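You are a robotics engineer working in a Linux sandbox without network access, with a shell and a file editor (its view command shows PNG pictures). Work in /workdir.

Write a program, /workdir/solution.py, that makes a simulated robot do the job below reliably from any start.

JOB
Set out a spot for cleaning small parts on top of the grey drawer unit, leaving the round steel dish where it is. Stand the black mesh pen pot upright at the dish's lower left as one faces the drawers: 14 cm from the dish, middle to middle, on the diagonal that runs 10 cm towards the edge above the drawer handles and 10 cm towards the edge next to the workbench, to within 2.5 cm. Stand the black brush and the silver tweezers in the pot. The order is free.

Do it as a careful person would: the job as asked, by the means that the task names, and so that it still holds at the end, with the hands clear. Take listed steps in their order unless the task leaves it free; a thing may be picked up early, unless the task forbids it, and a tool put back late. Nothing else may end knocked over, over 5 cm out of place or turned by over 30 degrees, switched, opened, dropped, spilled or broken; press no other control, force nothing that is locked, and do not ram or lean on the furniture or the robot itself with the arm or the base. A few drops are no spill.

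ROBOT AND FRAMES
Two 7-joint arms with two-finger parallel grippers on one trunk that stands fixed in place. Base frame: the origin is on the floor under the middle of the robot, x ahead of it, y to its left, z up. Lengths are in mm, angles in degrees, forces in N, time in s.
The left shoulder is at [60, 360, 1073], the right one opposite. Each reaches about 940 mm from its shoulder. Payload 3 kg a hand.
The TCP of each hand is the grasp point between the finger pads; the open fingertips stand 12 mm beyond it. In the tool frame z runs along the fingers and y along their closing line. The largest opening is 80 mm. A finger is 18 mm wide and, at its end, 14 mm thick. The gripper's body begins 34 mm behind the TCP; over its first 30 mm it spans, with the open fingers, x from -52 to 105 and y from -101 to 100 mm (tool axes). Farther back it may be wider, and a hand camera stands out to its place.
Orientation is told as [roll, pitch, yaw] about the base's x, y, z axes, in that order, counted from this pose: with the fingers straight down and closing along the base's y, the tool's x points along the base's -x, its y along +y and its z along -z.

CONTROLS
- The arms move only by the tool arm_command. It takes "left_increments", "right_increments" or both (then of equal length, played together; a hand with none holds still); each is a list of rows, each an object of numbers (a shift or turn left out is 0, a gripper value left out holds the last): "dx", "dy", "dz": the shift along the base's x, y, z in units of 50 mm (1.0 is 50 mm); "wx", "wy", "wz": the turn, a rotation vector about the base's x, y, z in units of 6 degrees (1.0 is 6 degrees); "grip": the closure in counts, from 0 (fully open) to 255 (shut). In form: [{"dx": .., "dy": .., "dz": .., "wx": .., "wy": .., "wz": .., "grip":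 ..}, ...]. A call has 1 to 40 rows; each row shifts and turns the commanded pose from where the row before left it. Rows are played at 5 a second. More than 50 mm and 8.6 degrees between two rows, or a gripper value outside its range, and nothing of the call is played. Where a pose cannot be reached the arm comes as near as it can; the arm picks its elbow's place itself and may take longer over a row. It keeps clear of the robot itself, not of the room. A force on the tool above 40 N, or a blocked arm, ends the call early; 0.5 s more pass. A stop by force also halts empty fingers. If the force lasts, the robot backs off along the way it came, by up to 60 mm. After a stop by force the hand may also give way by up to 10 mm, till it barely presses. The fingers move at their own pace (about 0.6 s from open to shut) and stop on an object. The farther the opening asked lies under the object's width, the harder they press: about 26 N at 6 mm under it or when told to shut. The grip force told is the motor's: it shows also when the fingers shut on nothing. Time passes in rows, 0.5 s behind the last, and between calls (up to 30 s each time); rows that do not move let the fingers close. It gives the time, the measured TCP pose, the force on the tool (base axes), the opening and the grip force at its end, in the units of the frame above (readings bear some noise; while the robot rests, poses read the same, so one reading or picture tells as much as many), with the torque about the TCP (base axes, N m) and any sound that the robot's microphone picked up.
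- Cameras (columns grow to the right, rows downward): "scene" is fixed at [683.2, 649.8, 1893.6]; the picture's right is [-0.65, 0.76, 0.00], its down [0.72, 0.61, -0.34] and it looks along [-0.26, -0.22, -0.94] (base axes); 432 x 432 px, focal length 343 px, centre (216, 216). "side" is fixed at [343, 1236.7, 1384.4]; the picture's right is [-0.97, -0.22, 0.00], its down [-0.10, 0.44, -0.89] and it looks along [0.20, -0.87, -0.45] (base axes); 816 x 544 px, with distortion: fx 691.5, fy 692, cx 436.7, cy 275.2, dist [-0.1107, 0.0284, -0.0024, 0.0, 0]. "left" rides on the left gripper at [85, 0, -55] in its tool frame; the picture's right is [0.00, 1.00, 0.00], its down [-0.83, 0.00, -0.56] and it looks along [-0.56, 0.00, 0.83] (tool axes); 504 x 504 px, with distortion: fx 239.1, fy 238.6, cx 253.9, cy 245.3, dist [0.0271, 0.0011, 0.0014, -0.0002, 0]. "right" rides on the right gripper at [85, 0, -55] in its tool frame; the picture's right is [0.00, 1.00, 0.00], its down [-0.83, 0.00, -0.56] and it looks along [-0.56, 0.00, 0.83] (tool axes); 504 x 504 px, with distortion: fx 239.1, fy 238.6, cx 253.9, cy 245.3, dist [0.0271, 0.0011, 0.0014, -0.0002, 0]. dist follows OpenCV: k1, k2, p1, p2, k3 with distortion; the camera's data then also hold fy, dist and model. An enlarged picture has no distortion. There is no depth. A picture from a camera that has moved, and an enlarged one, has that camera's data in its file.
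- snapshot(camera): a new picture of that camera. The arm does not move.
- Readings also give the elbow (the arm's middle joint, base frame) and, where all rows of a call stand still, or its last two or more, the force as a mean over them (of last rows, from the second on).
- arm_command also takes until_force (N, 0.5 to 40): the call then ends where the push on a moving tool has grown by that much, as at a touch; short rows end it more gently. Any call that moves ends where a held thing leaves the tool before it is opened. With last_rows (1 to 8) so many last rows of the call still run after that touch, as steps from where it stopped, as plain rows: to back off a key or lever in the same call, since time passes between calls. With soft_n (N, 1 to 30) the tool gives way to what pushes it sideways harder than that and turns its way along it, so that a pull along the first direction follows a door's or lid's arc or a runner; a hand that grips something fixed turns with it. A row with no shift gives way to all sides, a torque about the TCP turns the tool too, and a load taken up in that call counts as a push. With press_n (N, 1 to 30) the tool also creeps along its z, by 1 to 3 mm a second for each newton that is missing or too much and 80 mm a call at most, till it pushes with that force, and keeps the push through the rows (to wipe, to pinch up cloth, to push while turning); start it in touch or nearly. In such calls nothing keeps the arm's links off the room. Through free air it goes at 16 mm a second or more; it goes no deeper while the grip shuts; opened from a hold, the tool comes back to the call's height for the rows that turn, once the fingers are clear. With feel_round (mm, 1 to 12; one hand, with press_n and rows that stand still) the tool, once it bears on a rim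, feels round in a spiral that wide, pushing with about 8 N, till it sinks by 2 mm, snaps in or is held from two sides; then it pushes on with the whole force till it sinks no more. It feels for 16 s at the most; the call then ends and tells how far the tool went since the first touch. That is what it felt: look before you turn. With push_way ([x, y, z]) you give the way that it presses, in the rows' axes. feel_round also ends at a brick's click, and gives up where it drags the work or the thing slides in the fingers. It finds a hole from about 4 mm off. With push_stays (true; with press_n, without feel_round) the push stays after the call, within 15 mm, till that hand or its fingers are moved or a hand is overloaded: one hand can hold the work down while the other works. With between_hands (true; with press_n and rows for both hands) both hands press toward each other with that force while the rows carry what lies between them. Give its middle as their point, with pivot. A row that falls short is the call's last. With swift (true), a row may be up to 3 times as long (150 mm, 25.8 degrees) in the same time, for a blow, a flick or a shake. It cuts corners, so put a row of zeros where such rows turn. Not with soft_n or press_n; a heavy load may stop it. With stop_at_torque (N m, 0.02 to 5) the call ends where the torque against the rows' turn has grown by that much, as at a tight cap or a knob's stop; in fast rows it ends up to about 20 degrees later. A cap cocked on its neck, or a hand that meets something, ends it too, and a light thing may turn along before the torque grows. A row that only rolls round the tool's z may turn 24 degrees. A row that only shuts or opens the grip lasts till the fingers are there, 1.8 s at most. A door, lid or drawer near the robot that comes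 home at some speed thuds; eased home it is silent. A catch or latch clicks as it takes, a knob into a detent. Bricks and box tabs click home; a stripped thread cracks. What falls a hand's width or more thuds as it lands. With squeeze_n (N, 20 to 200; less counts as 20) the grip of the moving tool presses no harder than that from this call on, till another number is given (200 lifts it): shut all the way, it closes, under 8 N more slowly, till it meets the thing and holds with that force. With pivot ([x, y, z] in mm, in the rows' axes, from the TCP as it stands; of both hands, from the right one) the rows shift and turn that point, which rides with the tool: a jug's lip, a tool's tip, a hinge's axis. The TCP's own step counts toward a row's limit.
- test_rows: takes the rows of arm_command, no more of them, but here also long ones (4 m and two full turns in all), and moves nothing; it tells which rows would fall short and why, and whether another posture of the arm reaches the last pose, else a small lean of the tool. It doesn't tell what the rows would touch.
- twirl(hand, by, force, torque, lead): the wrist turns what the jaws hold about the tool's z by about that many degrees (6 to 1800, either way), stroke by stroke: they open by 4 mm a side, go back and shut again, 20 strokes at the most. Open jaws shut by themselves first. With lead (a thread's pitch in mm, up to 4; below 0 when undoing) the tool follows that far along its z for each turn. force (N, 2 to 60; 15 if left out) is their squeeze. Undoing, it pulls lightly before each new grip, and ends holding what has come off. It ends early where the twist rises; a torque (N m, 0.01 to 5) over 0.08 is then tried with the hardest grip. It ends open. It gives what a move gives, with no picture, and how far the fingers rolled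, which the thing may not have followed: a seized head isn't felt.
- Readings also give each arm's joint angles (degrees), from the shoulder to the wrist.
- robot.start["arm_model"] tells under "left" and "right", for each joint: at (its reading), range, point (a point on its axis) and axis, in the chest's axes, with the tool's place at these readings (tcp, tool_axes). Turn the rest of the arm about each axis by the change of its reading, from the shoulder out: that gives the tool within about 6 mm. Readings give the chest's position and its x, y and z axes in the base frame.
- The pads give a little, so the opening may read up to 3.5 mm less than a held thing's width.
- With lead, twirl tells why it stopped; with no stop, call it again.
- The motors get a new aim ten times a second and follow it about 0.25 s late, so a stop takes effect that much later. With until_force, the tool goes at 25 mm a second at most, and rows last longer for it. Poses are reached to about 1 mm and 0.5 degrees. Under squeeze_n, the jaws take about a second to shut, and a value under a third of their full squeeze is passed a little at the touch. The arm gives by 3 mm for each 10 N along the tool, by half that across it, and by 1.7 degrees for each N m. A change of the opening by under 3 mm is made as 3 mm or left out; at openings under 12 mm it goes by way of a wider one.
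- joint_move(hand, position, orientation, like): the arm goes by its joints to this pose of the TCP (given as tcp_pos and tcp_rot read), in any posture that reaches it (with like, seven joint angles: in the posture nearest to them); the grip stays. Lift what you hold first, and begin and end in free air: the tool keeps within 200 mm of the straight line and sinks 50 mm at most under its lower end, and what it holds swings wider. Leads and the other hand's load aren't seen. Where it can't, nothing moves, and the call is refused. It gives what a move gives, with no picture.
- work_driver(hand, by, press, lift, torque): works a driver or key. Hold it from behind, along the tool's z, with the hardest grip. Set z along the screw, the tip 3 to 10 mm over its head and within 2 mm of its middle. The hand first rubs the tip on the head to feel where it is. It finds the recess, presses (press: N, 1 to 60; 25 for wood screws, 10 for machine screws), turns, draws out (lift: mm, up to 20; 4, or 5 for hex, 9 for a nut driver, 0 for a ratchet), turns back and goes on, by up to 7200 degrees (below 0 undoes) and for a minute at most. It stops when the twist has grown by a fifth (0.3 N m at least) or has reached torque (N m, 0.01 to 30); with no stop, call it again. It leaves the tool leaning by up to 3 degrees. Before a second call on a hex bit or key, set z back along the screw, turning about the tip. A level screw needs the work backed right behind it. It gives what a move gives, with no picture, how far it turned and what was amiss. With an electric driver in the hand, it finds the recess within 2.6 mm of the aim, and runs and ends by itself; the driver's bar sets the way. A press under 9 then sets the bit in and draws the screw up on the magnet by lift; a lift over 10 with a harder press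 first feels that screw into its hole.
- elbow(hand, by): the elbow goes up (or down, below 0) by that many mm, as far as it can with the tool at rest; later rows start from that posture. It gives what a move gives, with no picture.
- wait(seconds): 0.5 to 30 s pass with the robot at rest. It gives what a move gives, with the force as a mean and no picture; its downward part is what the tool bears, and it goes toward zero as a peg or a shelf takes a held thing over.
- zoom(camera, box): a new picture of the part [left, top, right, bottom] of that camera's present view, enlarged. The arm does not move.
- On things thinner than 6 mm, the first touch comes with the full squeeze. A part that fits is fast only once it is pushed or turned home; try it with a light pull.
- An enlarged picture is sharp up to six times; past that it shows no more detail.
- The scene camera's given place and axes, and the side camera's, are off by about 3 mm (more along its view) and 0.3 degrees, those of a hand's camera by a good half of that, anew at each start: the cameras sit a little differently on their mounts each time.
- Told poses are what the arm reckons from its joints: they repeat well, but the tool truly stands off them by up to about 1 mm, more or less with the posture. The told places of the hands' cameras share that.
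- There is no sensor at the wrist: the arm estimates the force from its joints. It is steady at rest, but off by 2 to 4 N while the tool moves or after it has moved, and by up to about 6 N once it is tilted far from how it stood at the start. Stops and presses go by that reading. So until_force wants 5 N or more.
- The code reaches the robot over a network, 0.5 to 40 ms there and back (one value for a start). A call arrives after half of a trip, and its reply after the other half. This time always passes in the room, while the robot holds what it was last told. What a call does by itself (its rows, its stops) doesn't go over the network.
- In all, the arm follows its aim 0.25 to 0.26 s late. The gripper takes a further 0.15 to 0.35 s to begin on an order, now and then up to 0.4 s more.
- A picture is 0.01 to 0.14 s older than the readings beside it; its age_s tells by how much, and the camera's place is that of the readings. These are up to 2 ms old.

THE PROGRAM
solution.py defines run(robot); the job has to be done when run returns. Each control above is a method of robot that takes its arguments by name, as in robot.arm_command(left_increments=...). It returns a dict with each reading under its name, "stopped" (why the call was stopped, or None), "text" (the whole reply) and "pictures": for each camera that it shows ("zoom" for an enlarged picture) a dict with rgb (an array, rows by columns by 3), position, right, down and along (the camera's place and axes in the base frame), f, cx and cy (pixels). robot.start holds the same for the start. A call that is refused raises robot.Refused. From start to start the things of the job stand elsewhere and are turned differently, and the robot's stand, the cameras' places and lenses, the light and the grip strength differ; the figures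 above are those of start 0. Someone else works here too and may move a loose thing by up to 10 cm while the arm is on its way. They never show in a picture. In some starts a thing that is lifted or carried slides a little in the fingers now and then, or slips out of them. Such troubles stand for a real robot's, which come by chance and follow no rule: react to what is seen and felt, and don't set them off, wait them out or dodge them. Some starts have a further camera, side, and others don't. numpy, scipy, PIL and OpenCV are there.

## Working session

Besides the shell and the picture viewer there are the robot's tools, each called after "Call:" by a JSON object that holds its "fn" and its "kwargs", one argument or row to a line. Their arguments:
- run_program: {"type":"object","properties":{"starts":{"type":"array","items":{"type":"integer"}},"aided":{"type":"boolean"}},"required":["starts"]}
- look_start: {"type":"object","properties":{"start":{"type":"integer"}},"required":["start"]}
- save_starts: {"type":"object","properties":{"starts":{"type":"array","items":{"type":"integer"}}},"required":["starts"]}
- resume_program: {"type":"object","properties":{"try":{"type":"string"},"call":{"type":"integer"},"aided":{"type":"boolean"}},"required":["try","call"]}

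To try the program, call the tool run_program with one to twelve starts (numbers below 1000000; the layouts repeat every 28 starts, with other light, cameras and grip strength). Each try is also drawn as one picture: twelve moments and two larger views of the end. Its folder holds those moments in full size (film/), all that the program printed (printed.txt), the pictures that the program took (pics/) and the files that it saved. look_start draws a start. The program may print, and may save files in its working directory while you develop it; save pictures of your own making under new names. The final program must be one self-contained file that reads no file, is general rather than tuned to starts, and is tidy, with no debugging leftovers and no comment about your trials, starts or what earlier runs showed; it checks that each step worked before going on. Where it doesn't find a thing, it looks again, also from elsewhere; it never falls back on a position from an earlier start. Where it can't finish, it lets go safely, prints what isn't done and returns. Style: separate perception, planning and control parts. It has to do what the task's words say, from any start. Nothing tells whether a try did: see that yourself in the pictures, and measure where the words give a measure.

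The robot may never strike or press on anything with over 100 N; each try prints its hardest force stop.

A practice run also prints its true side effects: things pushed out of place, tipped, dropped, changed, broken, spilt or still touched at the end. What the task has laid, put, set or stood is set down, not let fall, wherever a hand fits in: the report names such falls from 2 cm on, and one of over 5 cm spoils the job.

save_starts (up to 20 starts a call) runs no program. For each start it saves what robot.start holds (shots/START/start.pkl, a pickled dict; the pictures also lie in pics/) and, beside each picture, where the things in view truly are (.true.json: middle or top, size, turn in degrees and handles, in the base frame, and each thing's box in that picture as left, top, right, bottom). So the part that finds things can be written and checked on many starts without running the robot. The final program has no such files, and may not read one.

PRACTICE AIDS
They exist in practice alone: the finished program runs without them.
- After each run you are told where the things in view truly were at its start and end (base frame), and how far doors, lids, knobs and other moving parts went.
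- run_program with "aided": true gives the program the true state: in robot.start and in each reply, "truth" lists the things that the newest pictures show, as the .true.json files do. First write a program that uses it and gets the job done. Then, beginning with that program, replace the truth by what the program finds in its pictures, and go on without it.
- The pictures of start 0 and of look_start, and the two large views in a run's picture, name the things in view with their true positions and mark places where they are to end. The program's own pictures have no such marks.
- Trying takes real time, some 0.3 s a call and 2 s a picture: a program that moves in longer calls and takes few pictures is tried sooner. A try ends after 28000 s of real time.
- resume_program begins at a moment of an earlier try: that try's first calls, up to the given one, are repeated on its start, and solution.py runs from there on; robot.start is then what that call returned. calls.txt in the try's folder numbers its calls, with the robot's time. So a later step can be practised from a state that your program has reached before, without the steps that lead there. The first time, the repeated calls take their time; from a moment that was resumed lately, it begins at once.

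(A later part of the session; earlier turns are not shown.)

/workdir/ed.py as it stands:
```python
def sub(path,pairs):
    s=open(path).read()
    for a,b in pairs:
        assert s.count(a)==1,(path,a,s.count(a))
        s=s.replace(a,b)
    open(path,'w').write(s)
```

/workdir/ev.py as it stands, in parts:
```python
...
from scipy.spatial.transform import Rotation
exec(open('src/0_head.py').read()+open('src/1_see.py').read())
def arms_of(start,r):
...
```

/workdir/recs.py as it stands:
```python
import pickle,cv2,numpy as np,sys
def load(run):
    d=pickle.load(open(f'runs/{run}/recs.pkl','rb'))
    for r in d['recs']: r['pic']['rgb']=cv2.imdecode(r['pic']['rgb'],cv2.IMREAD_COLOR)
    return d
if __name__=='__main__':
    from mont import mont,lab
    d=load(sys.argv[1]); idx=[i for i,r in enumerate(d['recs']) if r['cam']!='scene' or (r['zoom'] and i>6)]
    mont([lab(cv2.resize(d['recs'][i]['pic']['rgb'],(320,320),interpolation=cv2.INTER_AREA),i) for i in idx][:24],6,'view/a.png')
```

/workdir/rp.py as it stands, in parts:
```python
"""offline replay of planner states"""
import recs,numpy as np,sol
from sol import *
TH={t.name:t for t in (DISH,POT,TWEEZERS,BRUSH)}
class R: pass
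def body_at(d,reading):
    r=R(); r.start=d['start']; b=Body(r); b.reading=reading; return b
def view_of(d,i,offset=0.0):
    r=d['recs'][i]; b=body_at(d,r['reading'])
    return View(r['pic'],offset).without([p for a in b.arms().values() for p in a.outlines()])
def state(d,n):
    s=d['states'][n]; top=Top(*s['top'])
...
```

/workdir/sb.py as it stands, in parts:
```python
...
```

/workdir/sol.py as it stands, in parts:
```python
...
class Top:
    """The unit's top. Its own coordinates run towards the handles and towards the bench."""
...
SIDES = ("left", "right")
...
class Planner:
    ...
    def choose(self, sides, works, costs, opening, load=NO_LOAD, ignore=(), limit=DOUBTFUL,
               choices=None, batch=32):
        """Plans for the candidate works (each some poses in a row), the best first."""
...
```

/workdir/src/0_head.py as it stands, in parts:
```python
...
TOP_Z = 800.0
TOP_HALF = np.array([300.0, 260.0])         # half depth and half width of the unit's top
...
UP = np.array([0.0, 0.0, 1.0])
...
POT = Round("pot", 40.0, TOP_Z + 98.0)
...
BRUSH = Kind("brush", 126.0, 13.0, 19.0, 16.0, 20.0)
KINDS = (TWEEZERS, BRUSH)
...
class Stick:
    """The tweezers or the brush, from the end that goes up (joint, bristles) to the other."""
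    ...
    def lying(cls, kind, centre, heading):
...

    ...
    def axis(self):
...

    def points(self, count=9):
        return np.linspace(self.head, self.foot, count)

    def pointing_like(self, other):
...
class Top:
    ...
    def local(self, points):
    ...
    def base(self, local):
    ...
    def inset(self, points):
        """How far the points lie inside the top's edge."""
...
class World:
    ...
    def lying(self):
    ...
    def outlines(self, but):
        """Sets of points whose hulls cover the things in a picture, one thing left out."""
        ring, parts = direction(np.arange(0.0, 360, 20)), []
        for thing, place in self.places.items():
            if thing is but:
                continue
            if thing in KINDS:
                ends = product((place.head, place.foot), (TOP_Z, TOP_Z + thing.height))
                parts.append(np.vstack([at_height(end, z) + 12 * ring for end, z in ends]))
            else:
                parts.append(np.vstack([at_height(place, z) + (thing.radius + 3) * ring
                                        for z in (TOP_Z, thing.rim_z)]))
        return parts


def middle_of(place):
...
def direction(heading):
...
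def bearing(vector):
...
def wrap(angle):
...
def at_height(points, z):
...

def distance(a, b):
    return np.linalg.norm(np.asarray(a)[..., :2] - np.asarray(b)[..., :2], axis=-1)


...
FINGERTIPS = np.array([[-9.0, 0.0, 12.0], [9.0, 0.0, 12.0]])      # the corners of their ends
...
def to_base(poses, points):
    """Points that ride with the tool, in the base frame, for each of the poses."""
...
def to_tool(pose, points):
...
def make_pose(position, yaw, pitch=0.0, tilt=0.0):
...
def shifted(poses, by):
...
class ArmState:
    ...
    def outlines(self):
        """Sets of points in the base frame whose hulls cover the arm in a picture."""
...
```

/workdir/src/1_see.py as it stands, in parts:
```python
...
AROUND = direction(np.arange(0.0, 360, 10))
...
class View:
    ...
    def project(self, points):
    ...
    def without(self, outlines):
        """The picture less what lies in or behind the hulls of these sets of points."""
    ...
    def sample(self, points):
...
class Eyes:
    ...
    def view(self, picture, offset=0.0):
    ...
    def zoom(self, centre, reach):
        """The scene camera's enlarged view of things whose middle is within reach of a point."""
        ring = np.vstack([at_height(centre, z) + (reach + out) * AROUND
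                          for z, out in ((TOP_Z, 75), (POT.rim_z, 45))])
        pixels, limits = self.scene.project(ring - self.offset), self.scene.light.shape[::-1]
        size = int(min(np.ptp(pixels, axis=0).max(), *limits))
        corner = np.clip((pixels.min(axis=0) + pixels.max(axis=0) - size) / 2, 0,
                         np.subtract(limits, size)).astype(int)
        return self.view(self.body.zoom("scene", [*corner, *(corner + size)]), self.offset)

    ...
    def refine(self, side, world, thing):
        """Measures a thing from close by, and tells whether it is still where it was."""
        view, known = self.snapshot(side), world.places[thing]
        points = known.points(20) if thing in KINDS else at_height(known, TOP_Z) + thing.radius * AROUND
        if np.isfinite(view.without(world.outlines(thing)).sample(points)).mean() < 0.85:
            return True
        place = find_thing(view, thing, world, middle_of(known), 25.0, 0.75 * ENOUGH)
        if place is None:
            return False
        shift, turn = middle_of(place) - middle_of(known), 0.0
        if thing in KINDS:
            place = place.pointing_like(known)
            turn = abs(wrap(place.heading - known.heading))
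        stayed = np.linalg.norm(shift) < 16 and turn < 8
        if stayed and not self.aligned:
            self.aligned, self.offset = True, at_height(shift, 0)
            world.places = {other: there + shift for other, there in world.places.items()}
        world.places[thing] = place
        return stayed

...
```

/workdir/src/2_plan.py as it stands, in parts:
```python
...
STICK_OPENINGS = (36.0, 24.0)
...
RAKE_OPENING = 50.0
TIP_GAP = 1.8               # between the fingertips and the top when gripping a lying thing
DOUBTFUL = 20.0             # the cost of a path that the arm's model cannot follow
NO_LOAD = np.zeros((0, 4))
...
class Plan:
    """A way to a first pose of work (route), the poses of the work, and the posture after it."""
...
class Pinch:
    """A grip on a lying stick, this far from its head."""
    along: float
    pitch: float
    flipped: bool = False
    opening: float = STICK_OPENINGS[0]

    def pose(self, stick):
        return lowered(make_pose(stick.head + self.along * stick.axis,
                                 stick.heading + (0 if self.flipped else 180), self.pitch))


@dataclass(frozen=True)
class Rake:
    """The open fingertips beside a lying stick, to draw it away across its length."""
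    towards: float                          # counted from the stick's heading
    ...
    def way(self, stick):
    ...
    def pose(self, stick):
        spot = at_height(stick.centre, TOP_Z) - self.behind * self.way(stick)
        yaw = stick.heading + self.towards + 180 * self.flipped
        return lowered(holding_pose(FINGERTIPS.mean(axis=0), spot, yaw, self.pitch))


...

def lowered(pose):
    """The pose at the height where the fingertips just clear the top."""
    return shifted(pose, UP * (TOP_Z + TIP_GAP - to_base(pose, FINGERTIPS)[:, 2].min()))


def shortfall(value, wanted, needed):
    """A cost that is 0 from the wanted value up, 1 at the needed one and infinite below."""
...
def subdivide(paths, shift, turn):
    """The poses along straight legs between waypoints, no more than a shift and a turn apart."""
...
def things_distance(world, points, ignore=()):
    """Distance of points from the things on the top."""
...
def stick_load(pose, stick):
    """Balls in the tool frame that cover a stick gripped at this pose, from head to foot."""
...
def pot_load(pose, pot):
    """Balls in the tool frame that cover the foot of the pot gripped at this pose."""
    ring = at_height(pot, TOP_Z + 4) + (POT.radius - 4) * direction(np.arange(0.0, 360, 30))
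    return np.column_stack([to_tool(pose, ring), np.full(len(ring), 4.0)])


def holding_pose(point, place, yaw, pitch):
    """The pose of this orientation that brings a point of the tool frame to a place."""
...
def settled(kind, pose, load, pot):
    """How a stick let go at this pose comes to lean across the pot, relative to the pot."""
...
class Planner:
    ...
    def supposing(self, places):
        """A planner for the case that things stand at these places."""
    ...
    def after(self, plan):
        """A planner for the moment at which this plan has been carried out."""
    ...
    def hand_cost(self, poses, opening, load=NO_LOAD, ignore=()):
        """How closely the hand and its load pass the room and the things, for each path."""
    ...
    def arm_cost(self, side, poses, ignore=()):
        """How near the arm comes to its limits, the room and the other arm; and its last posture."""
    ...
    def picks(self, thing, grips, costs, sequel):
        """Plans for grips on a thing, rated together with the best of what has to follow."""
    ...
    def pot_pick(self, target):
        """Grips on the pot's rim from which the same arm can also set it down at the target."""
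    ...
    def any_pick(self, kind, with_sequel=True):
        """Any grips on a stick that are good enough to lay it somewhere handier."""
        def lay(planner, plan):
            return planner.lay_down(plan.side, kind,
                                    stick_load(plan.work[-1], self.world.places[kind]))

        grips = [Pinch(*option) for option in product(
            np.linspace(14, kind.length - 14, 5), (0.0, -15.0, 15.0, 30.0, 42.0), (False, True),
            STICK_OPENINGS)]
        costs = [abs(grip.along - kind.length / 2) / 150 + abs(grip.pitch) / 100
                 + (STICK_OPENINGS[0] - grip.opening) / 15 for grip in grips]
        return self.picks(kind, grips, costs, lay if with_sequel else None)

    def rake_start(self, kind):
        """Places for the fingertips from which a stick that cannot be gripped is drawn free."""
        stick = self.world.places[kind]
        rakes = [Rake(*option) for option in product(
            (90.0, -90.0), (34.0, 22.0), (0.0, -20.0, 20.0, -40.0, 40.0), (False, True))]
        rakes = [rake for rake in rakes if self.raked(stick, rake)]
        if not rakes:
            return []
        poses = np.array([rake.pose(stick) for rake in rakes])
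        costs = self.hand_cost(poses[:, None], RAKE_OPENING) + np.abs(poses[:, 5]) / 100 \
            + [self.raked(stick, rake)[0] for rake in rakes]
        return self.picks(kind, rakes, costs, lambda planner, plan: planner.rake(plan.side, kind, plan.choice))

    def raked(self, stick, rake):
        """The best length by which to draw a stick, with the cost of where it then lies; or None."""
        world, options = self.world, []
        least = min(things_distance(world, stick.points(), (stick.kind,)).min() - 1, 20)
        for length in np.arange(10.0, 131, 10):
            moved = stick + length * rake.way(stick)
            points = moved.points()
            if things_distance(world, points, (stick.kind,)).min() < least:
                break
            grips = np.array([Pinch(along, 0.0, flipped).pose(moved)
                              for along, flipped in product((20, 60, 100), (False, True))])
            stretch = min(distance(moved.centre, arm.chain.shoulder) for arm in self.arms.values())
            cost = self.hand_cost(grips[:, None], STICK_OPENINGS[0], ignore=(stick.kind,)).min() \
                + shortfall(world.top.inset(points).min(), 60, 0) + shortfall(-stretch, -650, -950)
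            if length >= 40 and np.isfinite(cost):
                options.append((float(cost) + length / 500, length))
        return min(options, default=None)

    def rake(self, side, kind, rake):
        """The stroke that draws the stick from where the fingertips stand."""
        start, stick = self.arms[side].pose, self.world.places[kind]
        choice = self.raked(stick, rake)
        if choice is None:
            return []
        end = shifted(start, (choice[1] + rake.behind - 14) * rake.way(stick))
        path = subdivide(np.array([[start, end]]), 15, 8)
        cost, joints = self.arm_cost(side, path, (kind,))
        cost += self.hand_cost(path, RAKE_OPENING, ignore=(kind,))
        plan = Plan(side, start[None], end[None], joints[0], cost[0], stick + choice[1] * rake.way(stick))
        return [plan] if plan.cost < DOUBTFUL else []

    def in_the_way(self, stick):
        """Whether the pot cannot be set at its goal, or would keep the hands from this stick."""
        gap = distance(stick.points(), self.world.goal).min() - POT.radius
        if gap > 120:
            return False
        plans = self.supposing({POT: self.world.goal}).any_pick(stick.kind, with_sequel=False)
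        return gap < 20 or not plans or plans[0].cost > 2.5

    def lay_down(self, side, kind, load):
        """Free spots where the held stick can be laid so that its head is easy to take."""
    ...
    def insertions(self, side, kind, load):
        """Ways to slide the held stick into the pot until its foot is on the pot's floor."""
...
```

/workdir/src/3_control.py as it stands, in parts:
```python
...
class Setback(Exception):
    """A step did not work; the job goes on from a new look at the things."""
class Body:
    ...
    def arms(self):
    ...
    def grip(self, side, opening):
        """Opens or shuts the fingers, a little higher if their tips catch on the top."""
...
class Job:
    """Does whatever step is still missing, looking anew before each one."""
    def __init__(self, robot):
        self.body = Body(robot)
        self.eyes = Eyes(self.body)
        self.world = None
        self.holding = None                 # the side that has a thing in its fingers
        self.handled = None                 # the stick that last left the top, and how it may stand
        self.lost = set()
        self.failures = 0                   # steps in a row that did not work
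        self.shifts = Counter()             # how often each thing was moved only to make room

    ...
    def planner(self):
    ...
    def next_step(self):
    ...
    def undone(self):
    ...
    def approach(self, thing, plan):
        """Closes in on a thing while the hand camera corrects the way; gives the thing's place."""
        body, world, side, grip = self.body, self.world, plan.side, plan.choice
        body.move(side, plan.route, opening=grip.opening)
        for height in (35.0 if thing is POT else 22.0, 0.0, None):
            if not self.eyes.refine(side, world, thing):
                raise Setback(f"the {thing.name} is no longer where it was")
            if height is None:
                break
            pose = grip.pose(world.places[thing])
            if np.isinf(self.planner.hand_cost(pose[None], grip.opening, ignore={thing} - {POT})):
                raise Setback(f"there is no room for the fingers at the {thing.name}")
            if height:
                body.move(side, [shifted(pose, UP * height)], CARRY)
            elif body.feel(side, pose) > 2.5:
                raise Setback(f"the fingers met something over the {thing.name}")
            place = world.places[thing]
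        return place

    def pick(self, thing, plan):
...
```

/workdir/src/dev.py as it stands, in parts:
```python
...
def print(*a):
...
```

```bash
cd /workdir && cp -r src src_v12 && python - <<'E'
from ed import sub
sub('src/2_plan.py',[
('''    opening: float = STICK_OPENINGS[0]

    def pose(self, stick):
        return lowered(make_pose(stick.head + self.along * stick.axis,
                                 stick.heading + (0 if self.flipped else 180), self.pitch))
''','''    opening: float = STICK_OPENINGS[0]
    tilt: float = 0.0

    def pose(self, stick):
        yaw, spot = stick.heading + 180 * (not self.flipped), stick.head + self.along * stick.axis
        pose = lowered(make_pose(spot, yaw, self.pitch, self.tilt), self.opening)
        across = direction(yaw + 90)
        return shifted(pose, -across * (to_base(pose, FINGERTIPS).mean(axis=0) - spot) @ across[:, None] * across[None] if False else
                       -across * ((to_base(pose, FINGERTIPS).mean(axis=0) - spot) @ across))
'''.replace('''-across * (to_base(pose, FINGERTIPS).mean(axis=0) - spot) @ across[:, None] * across[None] if False else
                       ''','')),
('''        return lowered(holding_pose(FINGERTIPS.mean(axis=0), spot, yaw, self.pitch))''',
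 '''        return lowered(holding_pose(FINGERTIPS.mean(axis=0), spot, yaw, self.pitch), self.opening)'''),
('''def lowered(pose):
    """The pose at the height where the fingertips just clear the top."""
    return shifted(pose, UP * (TOP_Z + TIP_GAP - to_base(pose, FINGERTIPS)[:, 2].min()))
''','''def lowered(pose, opening):
    """The pose at the height where the open fingertips just clear the top."""
    corners = np.vstack([FINGERTIPS + [0, side * (opening / 2 + 14), 0] for side in (-1, 1)])
    return shifted(pose, UP * (TOP_Z + TIP_GAP - to_base(pose, corners)[:, 2].min()))
'''),
('''            STICK_OPENINGS)]
        costs = [abs(grip.along - kind.length / 2) / 150 + abs(grip.pitch) / 100
                 + (STICK_OPENINGS[0] - grip.opening) / 15 for grip in grips]
''','''            STICK_OPENINGS)]
        if kind is BRUSH:                   # its head is tall enough for a hand that leans across it
            grips += [Pinch(kind.grip_at, pitch, flipped, STICK_OPENINGS[1], tilt)
                      for pitch, flipped, tilt in product(
                          (0.0, -15.0, 15.0, 30.0), (False, True), (-20.0, -12.0, 12.0, 20.0))]
        costs = [abs(grip.along - kind.length / 2) / 150 + abs(grip.pitch) / 100
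                 + abs(grip.tilt) / 20 + (STICK_OPENINGS[0] - grip.opening) / 15 for grip in grips]
'''),
('''        rakes = [Rake(*option) for option in product(
            (90.0, -90.0), (34.0, 22.0), (0.0, -20.0, 20.0, -40.0, 40.0), (False, True))]
        rakes = [rake for rake in rakes if self.raked(stick, rake)]
        if not rakes:
            return []
        poses = np.array([rake.pose(stick) for rake in rakes])
        costs = self.hand_cost(poses[:, None], RAKE_OPENING) + np.abs(poses[:, 5]) / 100 \\
            + [self.raked(stick, rake)[0] for rake in rakes]
        return self.picks(kind, rakes, costs, lambda planner, plan: planner.rake(plan.side, kind, plan.choice))

    def raked(self, stick, rake):
        """The best length by which to draw a stick, with the cost of where it then lies; or None."""
        world, options = self.world, []
        least = min(things_distance(world, stick.points(), (stick.kind,)).min() - 1, 20)
        for length in np.arange(10.0, 131, 10):
            moved = stick + length * rake.way(stick)
            points = moved.points()
            if things_distance(world, points, (stick.kind,)).min() < least:
                break
            grips = np.array([Pinch(along, 0.0, flipped).pose(moved)
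                              for along, flipped in product((20, 60, 100), (False, True))])
            stretch = min(distance(moved.centre, arm.chain.shoulder) for arm in self.arms.values())
            cost = self.hand_cost(grips[:, None], STICK_OPENINGS[0], ignore=(stick.kind,)).min() \\
                + shortfall(world.top.inset(points).min(), 60, 0) + shortfall(-stretch, -650, -950)
            if length >= 40 and np.isfinite(cost):
                options.append((float(cost) + length / 500, length))
        return min(options, default=None)

    def rake(self, side, kind, rake):
        """The stroke that draws the stick from where the fingertips stand."""
        start, stick = self.arms[side].pose, self.world.places[kind]
        choice = self.raked(stick, rake)
        if choice is None:
            return []
        end = shifted(start, (choice[1] + rake.behind - 14) * rake.way(stick))
        path = subdivide(np.array([[start, end]]), 15, 8)
        cost, joints = self.arm_cost(side, path, (kind,))
        cost += self.hand_cost(path, RAKE_OPENING, ignore=(kind,))
        plan = Plan(side, start[None], end[None], joints[0], cost[0], stick + choice[1] * rake.way(stick))
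        return [plan] if plan.cost < DOUBTFUL else []
''','''
        def stroke(planner, plan):
            return planner.rake(plan.side, kind, plan.choice)

        ways = [towards for towards in (90.0, -90.0) if self.rake_lengths(stick, towards)]
        rakes = [Rake(*option) for option in product(
            ways, (34.0, 22.0), (0.0, -20.0, 20.0, -32.0, 32.0, -42.0, 42.0), (False, True))]
        costs = [self.hand_cost(rake.pose(stick)[None], RAKE_OPENING) + abs(rake.pitch) / 100
                 for rake in rakes]
        return self.picks(kind, rakes, costs, stroke)

    def rake_lengths(self, stick, towards):
        """Lengths by which a stick may be drawn sideways, with the cost of where it then lies."""
        def stretch(place):
            return min(distance(place.centre, arm.chain.shoulder) for arm in self.arms.values())

        world, ignore, costs = self.world, (stick.kind,), {}
        least = min(things_distance(world, stick.points(), ignore).min() - 1, 20)
        for length in np.arange(20.0, 131, 10):
            moved = stick + length * direction(stick.heading + towards)
            if things_distance(world, moved.points(), ignore).min() < least \\
                    or stretch(moved) > max(stretch(stick), EASY_REACH):
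                break
            grips = np.array([Pinch(along, 0.0, flipped).pose(moved)
                              for along, flipped in product((20, 60, 100), (False, True))])
            cost = self.hand_cost(grips[:, None], STICK_OPENINGS[0], ignore=ignore).min() \\
                + shortfall(world.top.inset(moved.points()).min(), 60, 0) \\
                + max(stretch(moved) - EASY_REACH, 0) / 50 + abs(length - 50) / 100
            if np.isfinite(cost):
                costs[length] = float(cost)
        return costs

    def rake(self, side, kind, rake):
        """Strokes that draw the stick from where the fingertips stand, the best first."""
        start, stick, plans = self.arms[side].pose, self.world.places[kind], []
        for length, cost in self.rake_lengths(stick, rake.towards).items():
            end = shifted(start, (length + rake.behind - 14) * rake.way(stick))
            path = subdivide(np.array([[start, end]]), 15, 8)
            strain, joints = self.arm_cost(side, path, (kind,))
            cost += strain[0] + self.hand_cost(path, RAKE_OPENING, ignore=(kind,))[0]
            if cost < DOUBTFUL:
                plans.append(Plan(side, start[None], end[None], joints[0], cost,
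                                  stick + length * rake.way(stick)))
        return sorted(plans, key=lambda plan: plan.cost)
'''),
('''        gap = distance(stick.points(), self.world.goal).min() - POT.radius
        if gap > 120:
            return False
        plans = self.supposing({POT: self.world.goal}).any_pick(stick.kind, with_sequel=False)
        return gap < 20 or not plans or plans[0].cost > 2.5
''','''        if distance(stick.points(), self.world.goal).min() < POT.radius + 20:
            return True
        plans = self.supposing({POT: self.world.goal}).any_pick(stick.kind, with_sequel=False)
        return not plans or plans[0].cost > 2.5
'''),
('''DOUBTFUL = 20.0 ''','''EASY_REACH = 760.0          # from a shoulder, for a hand with its fingers straight down
DOUBTFUL = 20.0 '''),
])
sub('src/1_see.py',[
('''        if np.isfinite(view.without(world.outlines(thing)).sample(points)).mean() < 0.85:
            return True
''','''        seen = np.isfinite(view.without(world.outlines(thing)).sample(points))
        if seen.mean() < 0.8:
            return True
'''),
('''        points = known.points(20) if thing in KINDS else at_height(known, TOP_Z) + thing.radius * AROUND
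''','''        points = known.points(20, 5.0) if thing in KINDS else ring(known, thing.radius, TOP_Z)
'''),
('''        shift, turn = middle_of(place) - middle_of(known), 0.0
        if thing in KINDS:
            place = place.pointing_like(known)
            turn = abs(wrap(place.heading - known.heading))
        stayed''','''        turn = 0.0
        if thing in KINDS:
            place = place.pointing_like(known)
            turn = abs(wrap(place.heading - known.heading))
            if not seen[[0, -1]].all():     # with an end out of sight, lengthwise it is a guess
                lengthwise = (place.centre - known.centre) @ known.axis[:2]
                place += -np.clip(lengthwise, -20, 20) * known.axis
        shift = middle_of(place) - middle_of(known)
        stayed'''),
('''        ring = np.vstack([at_height(centre, z) + (reach + out) * AROUND
                          for z, out in ((TOP_Z, 75), (POT.rim_z, 45))])
        pixels, limits = self.scene.project(ring - self.offset), self.scene.light.shape[::-1]
''','''        bounds = np.vstack([ring(centre, reach + 75, TOP_Z), ring(centre, reach + 45, POT.rim_z)])
        pixels, limits = self.scene.project(bounds - self.offset), self.scene.light.shape[::-1]
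'''),
])
sub('src/0_head.py',[
('''    def points(self, count=9):
        return np.linspace(self.head, self.foot, count)
''','''    def points(self, count=9, beyond=0.0):
        return np.linspace(self.head - beyond * self.axis, self.foot + beyond * self.axis, count)
'''),
('''        ring, parts = direction(np.arange(0.0, 360, 20)), []
''','''        parts = []
'''),
('''[at_height(end, z) + 12 * ring for end, z in ends]''','''[ring(end, 12.0, z) for end, z in ends]'''),
('''                parts.append(np.vstack([at_height(place, z) + (thing.radius + 3) * ring
                                        for z in (TOP_Z, thing.rim_z)]))
''','''                heights = (TOP_Z, thing.rim_z)
                parts.append(np.vstack([ring(place, thing.radius + 3, z) for z in heights]))
'''),
('''def distance(a, b):''','''def ring(centre, radius, z, count=36):
    return at_height(centre, z) + radius * direction(np.arange(count) * 360 / count)


def distance(a, b):'''),
])
sub('src/2_plan.py',[
('''    ring = at_height(pot, TOP_Z + 4) + (POT.radius - 4) * direction(np.arange(0.0, 360, 30))
    return np.column_stack([to_tool(pose, ring), np.full(len(ring), 4.0)])
''','''    points = to_tool(pose, ring(pot, POT.radius - 4, TOP_Z + 4, 12))
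    return np.column_stack([points, np.full(len(points), 4.0)])
''')])
sub('src/3_control.py',[
('''        for height in (35.0 if thing is POT else 22.0, 0.0, None):
            if not self.eyes.refine(side, world, thing):
                raise Setback(f"the {thing.name} is no longer where it was")
            if height is None:
                break
            pose''','''        self.check_place(side, thing)
        for height in (35.0 if thing is POT else 22.0, 0.0):
            place = world.places[thing]
            pose'''),
('''grip.pose(world.places[thing])
            if np.isinf''','''grip.pose(place)
            if np.isinf'''),
('''            place = world.places[thing]
        return place
''','''            if self.doubts[thing] < 3:      # else the closest views seem to mislead
                self.check_place(side, thing)
        self.doubts[thing] = 0
        return place

    def check_place(self, side, thing):
        if not self.eyes.refine(side, self.world, thing) and self.doubts[thing] < 3:
            self.doubts[thing] += 1
            raise Setback(f"the {thing.name} is no longer where it was")
'''),
('''        self.shifts = Counter() ''','''        self.doubts = Counter()             # how often in a row each thing seemed to have moved
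        self.shifts = Counter() '''),
])
E
grep -n "def pose" -A6 src/2_plan.py | head -9; ./build.sh dev
cat > cover.py <<'E'
"""plan-level simulation of the job with a far or awkward brush"""
import sys,multiprocessing as mp,time
from rp import *
import importlib
RUNS=['012_start47','012_start57','012_start44','012_start56','012_start67','012_start42']
D={r:recs.load(r) for r in RUNS}
def sim(seed):
    rng=np.random.default_rng(seed); d=D[RUNS[seed%len(RUNS)]]
    p,b,s=state(d,len(d['states'])-1)
    n0=next(i for i,s in enumerate(d['states']) if len(s['places'])==4)
    w=state(d,n0)[0].world; b=state(d,n0)[1]
    lo,hi=float(sys.argv[2]),float(sys.argv[3])
    for _ in range(20000):
        st=Stick.lying(BRUSH,w.top.base(rng.uniform(-1,1,2)*TOP_HALF),rng.uniform(0,360))
        far=min(distance(st.centre,a.chain.shoulder) for a in b.arms().values())
        if lo<far<hi and w.top.inset(st.points()).min()>12 and w.top.local(st.centre)[0]>-225 and things_distance(w,st.points(),(BRUSH,)).min()>45: break
    else: return seed,'none',0,''
    w.places[BRUSH]=st
    j=Job.__new__(Job); j.body=b; b.reaches=lambda *a:True; j.world=w; j.failures=0; j.shifts=Counter(); seq=[]
    for k in range(14):
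        step=j.next_step()
        if step is None: break
        name=step.func.__name__; P=j.planner
        if name=='move_pot':
            if not P.pot_pick(step.args[0]): seq.append('NOPOT'); break
            w.places[POT]=step.args[0]; seq.append('pot'); continue
        kind,plan=step.args; A=P.after(plan); load=stick_load(plan.work[-1],w.places[kind]); tag=kind.name[0]
        if name=='stand_in_pot':
            q=A.insertions(plan.side,kind,load)[0]; w.potted[kind]=settled(kind,q.work[-1],load,w.pot); del w.places[kind]; seq.append('IN'+tag)
        elif name=='lay_handier':
            q=A.lay_down(plan.side,kind,load)[0]; e=to_base(q.work[-1],load[[0,-1],:3]); w.places[kind]=Stick.lying(kind,e.mean(0),bearing(e[1]-e[0])); j.shifts[kind]+=1; seq.append(f'lay{tag}(t{plan.choice.tilt:.0f},{plan.cost:.1f})')
        else:
            q=A.rake(plan.side,kind,plan.choice)[0]; seq.append(f'rake{tag}({distance(q.choice.centre,w.places[kind].centre):.0f})'); w.places[kind]=q.choice; j.shifts[kind]+=1
    return seed,'OK' if not j.undone() else 'FAIL',round(far),f"{w.top.local(st.centre).round()} h{wrap(st.heading-w.top.heading):.0f} "+' '.join(seq)
if __name__=='__main__':
    a,b_=map(int,sys.argv[1].split(':'))
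    with mp.Pool() as pool: R=pool.map(sim,range(a,b_),chunksize=1)
    for r in R:
        if r[1]=='FAIL' or '-v' in sys.argv: print(*r)
    print(Counter(r[1] for r in R),'tilt',sum('(t-' in r[3] or '(t1' in r[3] or '(t2' in r[3] for r in R),'rake',sum('rake' in r[3] for r in R))
E
nproc; export OMP_NUM_THREADS=1 OPENBLAS_NUM_THREADS=1; time timeout 560 python cover.py 0:36 800 900 -v
```

```text
37:    def pose(self, stick):
38-        yaw, spot = stick.heading + 180 * (not self.flipped), stick.head + self.along * stick.axis
39-        pose = lowered(make_pose(spot, yaw, self.pitch, self.tilt), self.opening)
40-        across = direction(yaw + 90)
41-        return shifted(pose, -across * ((to_base(pose, FINGERTIPS).mean(axis=0) - spot) @ across))
42-
43-
--
56:    def pose(self, stick):
2
0 OK 817 [ -8. 203.] h-159 pot INt layb(t0,1.9) INb
1 FAIL 891 [-102.  150.] h-26 pot INt pot pot
2 OK 809 [-26. 207.] h166 pot layt(t0,0.4) INt INb
3 none 0 
4 OK 812 [ 26. 209.] h37 layb(t0,0.6) pot INt INb
5 OK 848 [-156.  126.] h108 layb(t0,2.6) pot INt INb
6 OK 827 [-112.  146.] h163 layb(t-12,4.5) pot INt INb
7 OK 804 [ 75. 207.] h144 pot INt layb(t0,1.1) INb
8 OK 804 [-102.  171.] h57 pot layt(t0,0.4) INt layb(t0,0.9) INb
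9 none 0 
10 OK 808 [-210.    7.] h-86 layb(t-20,4.2) pot INt INb
11 FAIL 884 [-224.  124.] h-64 pot INt pot pot
12 OK 867 [-198.  146.] h-166 pot INt INb
13 OK 816 [-166.   26.] h125 layb(t12,2.5) pot INt INb
14 OK 861 [-186.  191.] h139 layb(t-20,4.1) pot layt(t0,0.4) INt INb
15 none 0 
16 OK 807 [  2. 141.] h-151 layb(t0,0.5) pot INt INb
17 OK 813 [-158.   83.] h103 pot INt layb(t0,1.0) INb
18 OK 857 [-67. 198.] h8 pot INt layb(t0,2.6) INb
19 OK 888 [-28. 182.] h172 layb(t12,2.9) pot INt INb
20 OK 813 [-139.  163.] h-6 pot layt(t0,0.4) INt layb(t0,1.7) INb
21 none 0 
22 OK 801 [ 15. 155.] h68 layb(t0,0.8) pot INt INb
23 OK 874 [-221.  114.] h33 pot INt layb(t0,2.8) INb
24 OK 868 [-178.  157.] h46 pot INt layb(t0,1.1) INb
25 OK 883 [-88. 149.] h-82 pot INt layb(t0,2.2) INb
26 OK 816 [-124.  174.] h-144 pot layt(t0,0.4) INt layb(t0,1.3) INb
27 none 0 
28 FAIL 829 [-219.   27.] h97 pot INt pot pot
29 OK 869 [-157.  150.] h88 pot INt layb(t0,1.6) INb
30 OK 887 [-195.  170.] h-170 layb(t20,2.9) pot INt INb
31 OK 808 [-119.   47.] h-141 pot INt INb
32 OK 815 [-161.  152.] h-171 pot layt(t0,0.4) INt layb(t0,1.5) INb
33 none 0 
34 OK 854 [ -7. 237.] h-173 layb(t0,0.9) pot INt INb
35 OK 869 [-28. 212.] h157 pot INt INb
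Counter({'OK': 27, 'none': 6, 'FAIL': 3}) tilt 6 rake 0
real	2m40.583s
user	4m48.532s
sys	0m19.412s
```

```bash
cd /workdir && cat > t2.py <<'E'
import sys
from rp import *
for run,loc,h in (('012_start57',(-102,150),-26),('012_start42',(-224,124),-64),('012_start67',(-219,27),97)):
    d=recs.load(run); n0=next(i for i,s in enumerate(d['states']) if len(s['places'])==4)
    p=state(d,n0)[0]; w=p.world; st=w.places[BRUSH]=Stick.lying(BRUSH,w.top.base(loc),w.top.heading+h)
    print(run,'dish',w.top.local(w.dish).round(),'pot',w.top.local(w.pot).round(),'shoulders',[w.top.local(a.chain.shoulder).round() for a in p.arms.values()])
    for t in (90.,-90.):
        L=p.rake_lengths(st,t); print(' ',t,{k:round(v,1) for k,v in L.items()})
        if not L: continue
        for opt in product((34.,22.),(0.0, -20.0, 20.0, -32.0, 32.0, -42.0, 42.0),(False,True)):
            r=Rake(t,*opt); pose=r.pose(st); hc=p.hand_cost(pose[None],50)
            if not np.isfinite(hc) or opt[0]==34: continue
            out=[]
            for side in SIDES:
                pl=p.choose([side],[[shifted(pose,UP*75),pose]],np.zeros(1),50,ignore=(BRUSH,),limit=np.inf)
                out.append((round(float(pl[0].cost),1),int(pl[0].joints[3])) if pl else None)
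            print('    ',opt,round(float(hc),2),out)
E
python t2.py
```

```text
012_start57 dish [ 45. -19.] pot [230. -39.] shoulders [array([ 799., -141.]), array([ 290., -650.])]
  90.0 {np.float64(20.0): 2.5, np.float64(30.0): 2.2, np.float64(40.0): 1.9, np.float64(50.0): 1.6, np.float64(60.0): 1.5, np.float64(70.0): 1.4, np.float64(80.0): 1.3, np.float64(90.0): 1.2, np.float64(100.0): 1.1, np.float64(110.0): 1.0, np.float64(120.0): 0.9, np.float64(130.0): 0.8}
     (22.0, 0.0, False) 0.78 [(21.2, 14), (21.0, 10)]
     (22.0, 0.0, True) 0.78 [(21.3, 40), (20.8, 10)]
     (22.0, -20.0, False) 0.47 [(21.6, 23), (21.4, 27)]
     (22.0, 20.0, True) 0.47 [(21.3, 23), (21.3, 40)]
     (22.0, 32.0, True) 0.3 [(21.5, 22), (21.5, 15)]
     (22.0, 42.0, True) 1.21 [(23.0, 16), (22.8, 40)]
  -90.0 {}
012_start42 dish [-101.  -92.] pot [ 119. -208.] shoulders [array([800., -90.]), array([ 288., -597.])]
  90.0 {np.float64(20.0): 3.1, np.float64(30.0): 2.5, np.float64(40.0): 2.0, np.float64(50.0): 1.6, np.float64(60.0): 1.5, np.float64(70.0): 1.5, np.float64(80.0): 1.4, np.float64(90.0): 1.3, np.float64(100.0): 1.3, np.float64(110.0): 1.2, np.float64(120.0): 1.1, np.float64(130.0): 1.0}
  -90.0 {}
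012_start67 dish [-98.  53.] pot [ 151. -158.] shoulders [array([ 757., -146.]), array([ 249., -657.])]
  90.0 {}
  -90.0 {np.float64(20.0): 3.5, np.float64(30.0): 2.4}
     (22.0, 0.0, True) 1.82 [(23.2, 32), (22.8, 35)]
```

```bash
cd /workdir && python - <<'E'
import json,glob,numpy as np
from sol import *
for n in range(20):
    T={}
    for f in glob.glob(f'shots/{n}/pics/*.true.json'):
        j=json.load(open(f)); 
        for t in (j if isinstance(j,list) else j.get('things',[])): T[t['name']]=t
    tp=T['top of the drawer unit']; c=np.array((tp.get('centre') or tp.get('top'))[:2]); top=Top(c,tp['yaw'])
    o=f'{n:2d}'
    for k in ('antistatic brush','tweezers','pen pot','steel parts dish'):
        if k not in T: o+=' ?'; continue
        p=np.array(T[k]['centre'][:2]); far=min(distance(p,[60,s*360]) for s in (1,-1))
        o+=f" | {k[:4]} {top.local(p).round().astype(int).tolist()}"+(f" h{wrap(T[k]['yaw']-top.heading):.0f} {far:.0f}" if k[0] in 'at' else '')
    print(o)
E
```

```text
 0 | anti [-85, 224] h152 642 | twee [165, 80] h-63 353 | pen  [194, -183] | stee [15, -163]
 1 | anti [-18, 194] h19 886 | twee [100, -221] h-180 472 | pen  [228, -38] | stee [45, -17]
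 2 | anti [-158, 10] h-44 732 | twee [13, -231] h149 438 | pen  [125, -209] | stee [-11, -32]
 3 | anti [177, 166] h54 631 | twee [260, -206] h20 396 | pen  [250, -105] | stee [25, -78]
 4 | anti [64, 192] h86 775 | twee [163, 145] h35 666 | pen  [129, -195] | stee [-69, -52]
 5 | anti [132, 209] h21 691 | twee [206, 63] h-72 568 | pen  [190, -88] | stee [-49, -57]
 6 | anti [-225, -23] h127 777 | twee [272, 129] h-145 575 | pen  [163, -122] | stee [-32, -33]
 7 | anti [126, 170] h95 661 | twee [252, 19] h-72 503 | pen  [176, -125] | stee [8, -92]
 8 | anti [-162, -39] h80 694 | twee [259, -123] h149 480 | pen  [110, -202] | stee [47, 80]
 9 | anti [-222, 27] h141 783 | twee [256, -218] h105 385 | pen  [119, -216] | stee [23, -35]
10 | anti [81, 175] h50 723 | twee [263, -47] h-14 492 | pen  [170, -144] | stee [-17, -98]
11 | anti [129, 42] h65 650 | twee [286, -173] h-99 468 | pen  [154, -160] | stee [-93, 52]
12 | anti [-193, 110] h-159 835 | twee [255, -221] h127 381 | pen  [115, -196] ?
13 | anti [165, 224] h-6 668 | twee [280, 25] h-69 487 | pen  [185, -86] | stee [-46, 49]
14 | anti [-76, 105] h10 798 | twee [224, -95] h-76 512 | pen  [119, -202] ?
15 | anti [60, 220] h-20 760 | twee [277, -38] h-140 478 | pen  [93, -163] | stee [-5, 22]
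16 | anti [-141, 69] h-158 731 | twee [203, -211] h177 343 | pen  [231, -91] | stee [-96, -75]
17 | anti [-175, 20] h72 792 | twee [137, -95] h-119 567 | pen  [261, -21] | stee [-11, -2]
18 | anti [-93, 149] h-36 777 | twee [169, 22] h-106 579 | pen  [168, -216] | stee [-74, -107]
19 | anti [-133, 141] h172 834 | twee [205, -102] h-163 502 | pen  [240, -201] | stee [-4, 23]
```

```bash
cd /workdir && export OMP_NUM_THREADS=1 OPENBLAS_NUM_THREADS=1; time timeout 570 python cover.py 100:190 620 800
```

```text
Counter({'OK': 90}) tilt 3 rake 1
real	7m10.885s
user	13m10.478s
sys	0m53.097s
```

Call:
{"fn": "run_program", "kwargs": {
  "starts": [47,57,75]
}}

```text
start 47: the program ran to its end; ended at 171 s after 132 calls; force stops 0; side effects: none; picture: runs/013_start47/film.png
truly, at the start (base frame, mm): pen pot middle [346.0, -78.0, 849.0], turned -143.0 degrees; top of the drawer unit top [658.0, -106.0, 800.0], turned 135.0 degrees; antistatic brush middle [852.0, -100.0, 809.0], turned -53.0 degrees; tweezers middle [441.0, -33.0, 803.0], turned -28.0 degrees; steel parts dish middle [677.0, -92.0, 815.0], turned 135.0 degrees; extractor fan middle [759.0, 372.0, 896.0], turned to -0.0 degrees (shut 0.0, open 360.0); extractor key middle [693.0, 356.0, 828.0], slid to -0.0 (shut 0.0, open 2.0); fume extractor middle [757.0, 375.0, 890.0], turned -135.0 degrees
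truly, at the end (base frame, mm): pen pot middle [683.0, 46.0, 849.0], turned -144.0 degrees; top of the drawer unit top [658.0, -106.0, 800.0], turned 135.0 degrees; antistatic brush middle [674.0, 50.0, 863.0], turned 63.0 degrees; tweezers middle [688.0, 60.0, 860.0], turned -114.0 degrees; sponge middle [495.0, 566.0, 816.0]
truly, parts that move: extractor fan turns from 0 (shut) to 360 (open) degrees: -0 at the start, -0 to -0 on the way, -0 at the end; extractor key slides from 0 (shut) to 2 (open) mm: -0 at the start, -0 to -0 on the way, -0 at the end; top drawer slides from 0 (shut) to 475 (open) mm: 0 at the start, 0 to 0 on the way, 0 at the end; second drawer slides from 0 (shut) to 475 (open) mm: 0 at the start, 0 to 0 on the way, 0 at the end; third drawer slides from 0 (shut) to 475 (open) mm: 0 at the start, 0 to 0 on the way, 0 at the end
Setback: the brush is not in the fingers

start 57: the program ran to its end; ended at 228 s after 173 calls; force stops 0; side effects: none; picture: runs/013_start57/film.png
truly, at the start (base frame, mm): pen pot middle [540.0, 28.0, 849.0], turned 24.0 degrees; top of the drawer unit top [728.0, -106.0, 800.0], turned 135.0 degrees; antistatic brush middle [878.0, 19.0, 809.0], turned 154.0 degrees; tweezers middle [501.0, -192.0, 803.0], turned -45.0 degrees; extractor key middle [764.0, 356.0, 828.0], slid to -0.0 (shut 0.0, open 2.0); extractor fan middle [830.0, 372.0, 896.0], turned to -0.0 degrees (shut 0.0, open 360.0)
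truly, at the end (base frame, mm): pen pot middle [686.0, 50.0, 849.0], turned 28.0 degrees; top of the drawer unit top [728.0, -106.0, 800.0], turned 135.0 degrees; antistatic brush middle [673.0, 56.0, 865.0], turned 45.0 degrees; tweezers middle [692.0, 55.0, 856.0], turned -89.0 degrees
truly, parts that move: extractor key slides from 0 (shut) to 2 (open) mm: -0 at the start, -0 to -0 on the way, -0 at the end; extractor fan turns from 0 (shut) to 360 (open) degrees: -0 at the start, -0 to -0 on the way, -0 at the end; top drawer slides from 0 (shut) to 475 (open) mm: 0 at the start, 0 to 0 on the way, 0 at the end; second drawer slides from 0 (shut) to 475 (open) mm: 0 at the start, 0 to 0 on the way, 0 at the end; third drawer slides from 0 (shut) to 475 (open) mm: 0 at the start, 0 to 0 on the way, 0 at the end; temperature dial turns from 0 (shut) to 250 (open) degrees: 0 at the start, 0 to 0 on the way, 0 at the end
Setback: the right hand did not arrive (stopped in row 3 (right hand): the held thing left the tool; the commanded pose is now the measured one)
Setback: the left hand did not arrive (stopped in row 5 (left hand): the held thing left the tool; the commanded pose is now the measured one)
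Setback: the left hand did not arrive (stopped in row 5 (left hand): the held thing left the tool; the commanded pose is now the measured one)
Setback: the left hand did not arrive (stopped in row 19 (left hand): the held thing left the tool; the commanded pose is now the measured one)

start 75: the program ran to its end; ended at 167 s after 127 calls; force stops 0; side effects: none; picture: runs/013_start75/film.png
truly, at the start (base frame, mm): pen pot middle [346.0, -78.0, 849.0], turned -143.0 degrees; top of the drawer unit top [658.0, -106.0, 800.0], turned 135.0 degrees; antistatic brush middle [852.0, -100.0, 809.0], turned -53.0 degrees; tweezers middle [441.0, -33.0, 803.0], turned -28.0 degrees; steel parts dish middle [677.0, -92.0, 815.0], turned 135.0 degrees; extractor fan middle [759.0, 372.0, 896.0], turned to -0.0 degrees (shut 0.0, open 360.0)
truly, at the end (base frame, mm): pen pot middle [676.0, 49.0, 849.0], turned -139.0 degrees; top of the drawer unit top [658.0, -106.0, 800.0], turned 135.0 degrees; antistatic brush middle [691.0, 53.0, 866.0], turned 79.0 degrees; tweezers middle [681.0, 61.0, 858.0], turned -107.0 degrees; sponge middle [495.0, 566.0, 816.0]
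truly, parts that move: extractor fan turns from 0 (shut) to 360 (open) degrees: -0 at the start, -0 to -0 on the way, -0 at the end; top drawer slides from 0 (shut) to 475 (open) mm: 0 at the start, 0 to 0 on the way, 0 at the end; second drawer slides from 0 (shut) to 475 (open) mm: 0 at the start, 0 to 0 on the way, 0 at the end; third drawer slides from 0 (shut) to 475 (open) mm: 0 at the start, 0 to 0 on the way, 0 at the end; extractor key slides from 0 (shut) to 2 (open) mm: -0 at the start, -0 to -0 on the way, -0 at the end
Setback: the brush is no longer where it was
```

```bash
cd /workdir && python sb.py 013_start47 013_start57 013_start75 | cut -c1-250; grep -v "pic#\|dish near\|pot near" runs/013_start47/log.txt | awk '/STEP lay/{f=1} f' | head -32 | cut -c1-185; grep "tilt" runs/013_start75/log.txt | cut -c1-200
```

```text
== 013_start47 LAY:brush ! move_pot682.04 IN:tweezers LAY:brush IN:brush
   the brush is not in the fingers pic#14 [880.5, -145.6, 820.5, 126.5, -12.0, 29.9] open=0.0 | was c=[853.4, -104.3] h=126.4 s=0.61 | now ['c=[785.7, -78.9] h=127.1 s=0.77'] | 
== 013_start57 move_pot680.05 IN:tweezers ! IN:tweezers LAY:brush ! LAY:brush ! LAY:brush ! IN:brush
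   the right hand did not arrive (st pic#21 [469.4, -160.8, 842.0, 134.8, -0.2, 34.6] open=0.0 | was c=[499.2, -191.2] h=-45.3 s=0.82 | now ['c=[500.6, -194.6] h=-45.1 s=0.87'] | 
   the left hand did not arrive (sto pic#44 [795.4, -21.2, 861.0, 153.6, 0.1, 15.1] open=0.0 | was c=[862.4, 27.6] h=-26.1 s=0.79 | now ['c=[860.3, -1.4] h=-26.3 s=0.81'] | 
   the left hand did not arrive (sto pic#51 [779.7, -25.5, 859.5, 150.5, -0.4, 14.9] open=0.0 | was c=[844.7, 11.6] h=-26.9 s=0.79 | now ['c=[840.4, -22.6] h=-22.5 s=0.82'] | 
   the left hand did not arrive (sto pic#58 [542.4, -152.0, 834.0, 150.2, 0.0, 14.8] open=0.0 | was c=[823.2, -10.9] h=-22.9 s=0.79 | now ['c=[583.5, -178.9] h=-29.9 s=0.85'] | 
== 013_start75 LAY:brush move_pot676.04 IN:tweezers IN:brush ! IN:brush
   the brush is no longer where it w pic#44 [650.6, -287.9, 838.2, -179.2, 0.2, 29.7] open=36.0 | was c=[697.7, -287.4] h=0.7 s=0.83 | now ['c=[747.7, -206.3] h=0.0 s=0.56'] | c=[667.6, -312.4] h=5.0 s=0.11
 STEP lay_handier ['brush', '']
 t=19.6 r n=21  pose=[877.8, -146.0, 897.0, 127.5, -12.0, 30.1] q=[17, 60, 2, 57, -37, 48, -85] F=[-1.3, -0.8, -0.2] open=23.9  
   brush near [851.0, -109.0] r25: c=[853.4, -104.3] h=126.4 s=0.61
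 t=20.9 r n=3  pose=[880.9, -145.0, 845.6, 126.4, -12.0, 29.9] q=[17, 67, 2, 51, -37, 46, -83] F=[-1.3, -1.6, 0.5] open=23.9  
 t=23.9 r n=12 UF pose=[880.6, -145.5, 820.5, 126.5, -12.0, 29.9] q=[17, 70, 1, 49, -37, 45, -82] F=[-1.9, -1.8, 1.2] open=23.9  
 t=25.1 r n=1  pose=[880.5, -145.6, 820.5, 126.5, -12.0, 29.9] q=[17, 70, 1, 50, -37, 45, -82] F=[-2.0, -1.9, 1.4] open=0.0  
Setback: the brush is not in the fingers
 t=26.2 r n=1  pose=[880.5, -145.6, 820.5, 126.5, -12.0, 29.9] q=[17, 70, 1, 49, -37, 45, -82] F=[-2.1, -1.8, 1.3] open=23.9  
 t=27.1 r n=2  pose=[880.2, -145.7, 870.6, 126.5, -11.9, 29.9] q=[17, 64, 2, 54, -37, 47, -84] F=[-0.9, -0.5, 0.5] open=23.9  
 STEP survey []
 plans S3 8 [('r', 1.0), ('r', 1.48), ('r', 20.6), ('r', 20.85)] -> ([0], None) cpu 10.4
 t=33.0 r n=23  pose=[329.8, -380.3, 1180.0, -0.0, 0.1, 0.2] q=[2, -54, -4, 147, -3, 87, -1] F=[-0.1, 0.4, 0.9] open=23.9  
   mouth change 0
   brush near [854.0, -106.0] r30: c=[785.7, -78.9] h=127.1 s=0.77
   brush near [786.0, -79.0] r30: c=[785.6, -79.0] h=126.9 s=0.77
   tweezers near [446.0, -37.0] r30: c=[446.2, -36.8] h=-28.2 s=0.83
 STEP move_pot [[682.0, 45.0]]
 plans S4 4 [('r', 0.25), ('l', 0.28), ('l', 0.29), ('r', 0.26)] -> ([0], RimGrip(around=np.float64(320.0), depth=16.0, flipped=True, opening=30.0)) cpu 13.1
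 t=39.4 r n=11  pose=[376.9, -104.9, 956.0, 49.9, 0.1, -0.1] q=[26, -14, 14, 153, 5, 41, -15] F=[1.1, 0.4, 0.4] open=30.1  
 t=40.3 r n=2  pose=[375.8, -101.9, 917.0, 49.9, 0.1, -0.1] q=[25, -8, 15, 154, 4, 34, -14] F=[-0.5, 0.7, 1.3] open=30.1  
 t=44.5 r n=18 UF pose=[373.9, -101.9, 883.5, 50.1, -0.2, 0.0] q=[25, -3, 15, 155, 1, 28, -12] F=[0.2, -0.4, 1.7] open=30.1  
 t=45.7 r n=1  pose=[373.9, -101.8, 883.0, 50.1, -0.1, -0.0] q=[25, -3, 15, 155, 1, 28, -12] F=[-0.5, -0.3, 2.0] open=3.1  
 plans S5 6 [('r', 1.1), ('r', 1.21), ('r', 1.27), ('r', 1.31)] -> ([0], None) cpu 13.4
 t=46.7 r n=1  pose=[373.7, -101.8, 895.2, 50.2, 0.0, 0.3] q=[25, -5, 15, 155, 2, 30, -12] F=[0.2, -0.8, 0.5] open=3.1  
 t=50.4 r n=16  pose=[710.6, 21.0, 895.1, 50.2, 0.1, 0.0] q=[24, 49, 9, 71, -8, 61, -16] F=[0.5, 0.3, -0.6] open=3.1  
 t=52.5 r n=8 UF pose=[710.9, 21.1, 882.7, 50.3, 0.2, -0.1] q=[24, 50, 9, 71, -8, 60, -16] F=[0.0, -0.7, 3.1] open=3.1  
 t=54.1 r n=1  pose=[710.8, 21.1, 882.7, 50.2, 0.2, 0.0] q=[24, 50, 9, 71, -8, 60, -16] F=[0.9, 0.0, -0.2] open=23.9  
 t=55.2 r n=3  pose=[710.9, 20.6, 949.5, 50.2, 0.2, 0.0] q=[24, 45, 10, 69, -7, 66, -17] F=[0.8, -0.3, -1.0] open=23.9  
 STEP survey []
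 plans S6 8 [('r', 0.34), ('r', 0.43), ('r', 0.82), ('r', 0.9)] -> ([0], None) cpu 13.4
 t=59.4 r n=18  pose=[328.9, -379.1, 1179.9, 0.0, -0.2, 0.1] q=[3, -54, -4, 147, -4, 87, 0] F=[0.5, 0.0, 0.1] open=23.9  
   mouth change 3127
 plans S2 2 [('r', 3.25), ('r', 3.01)] -> ([0], Pinch(along=16.0, pitch=15.0, flipped=True, opening=24.0, tilt=-20.0)) cpu 10.4
 plans S8 4 [('r', 0.36), ('r', 0.6), ('l', 0.58), ('l', 0.81)] -> ([0], Pinch(along=16.0, pitch=35.0, flipped=False, opening=36.0, tilt=0.0)) cpu 17.1
 plans S11 2 [('r', 0.74), ('r', 0.85)] -> ([0], Pinch(along=16.0, pitch=30.0, flipped=False, opening=36.0, tilt=0.0)) cpu 35.2
 plans S13 4 [('r', 1.14), ('r', 1.26), ('l', 2.45), ('l', 2.53)] -> ([0], Pinch(along=16.0, pitch=25.0, flipped=False, opening=36.0, tilt=0.0)) cpu 38.9
```

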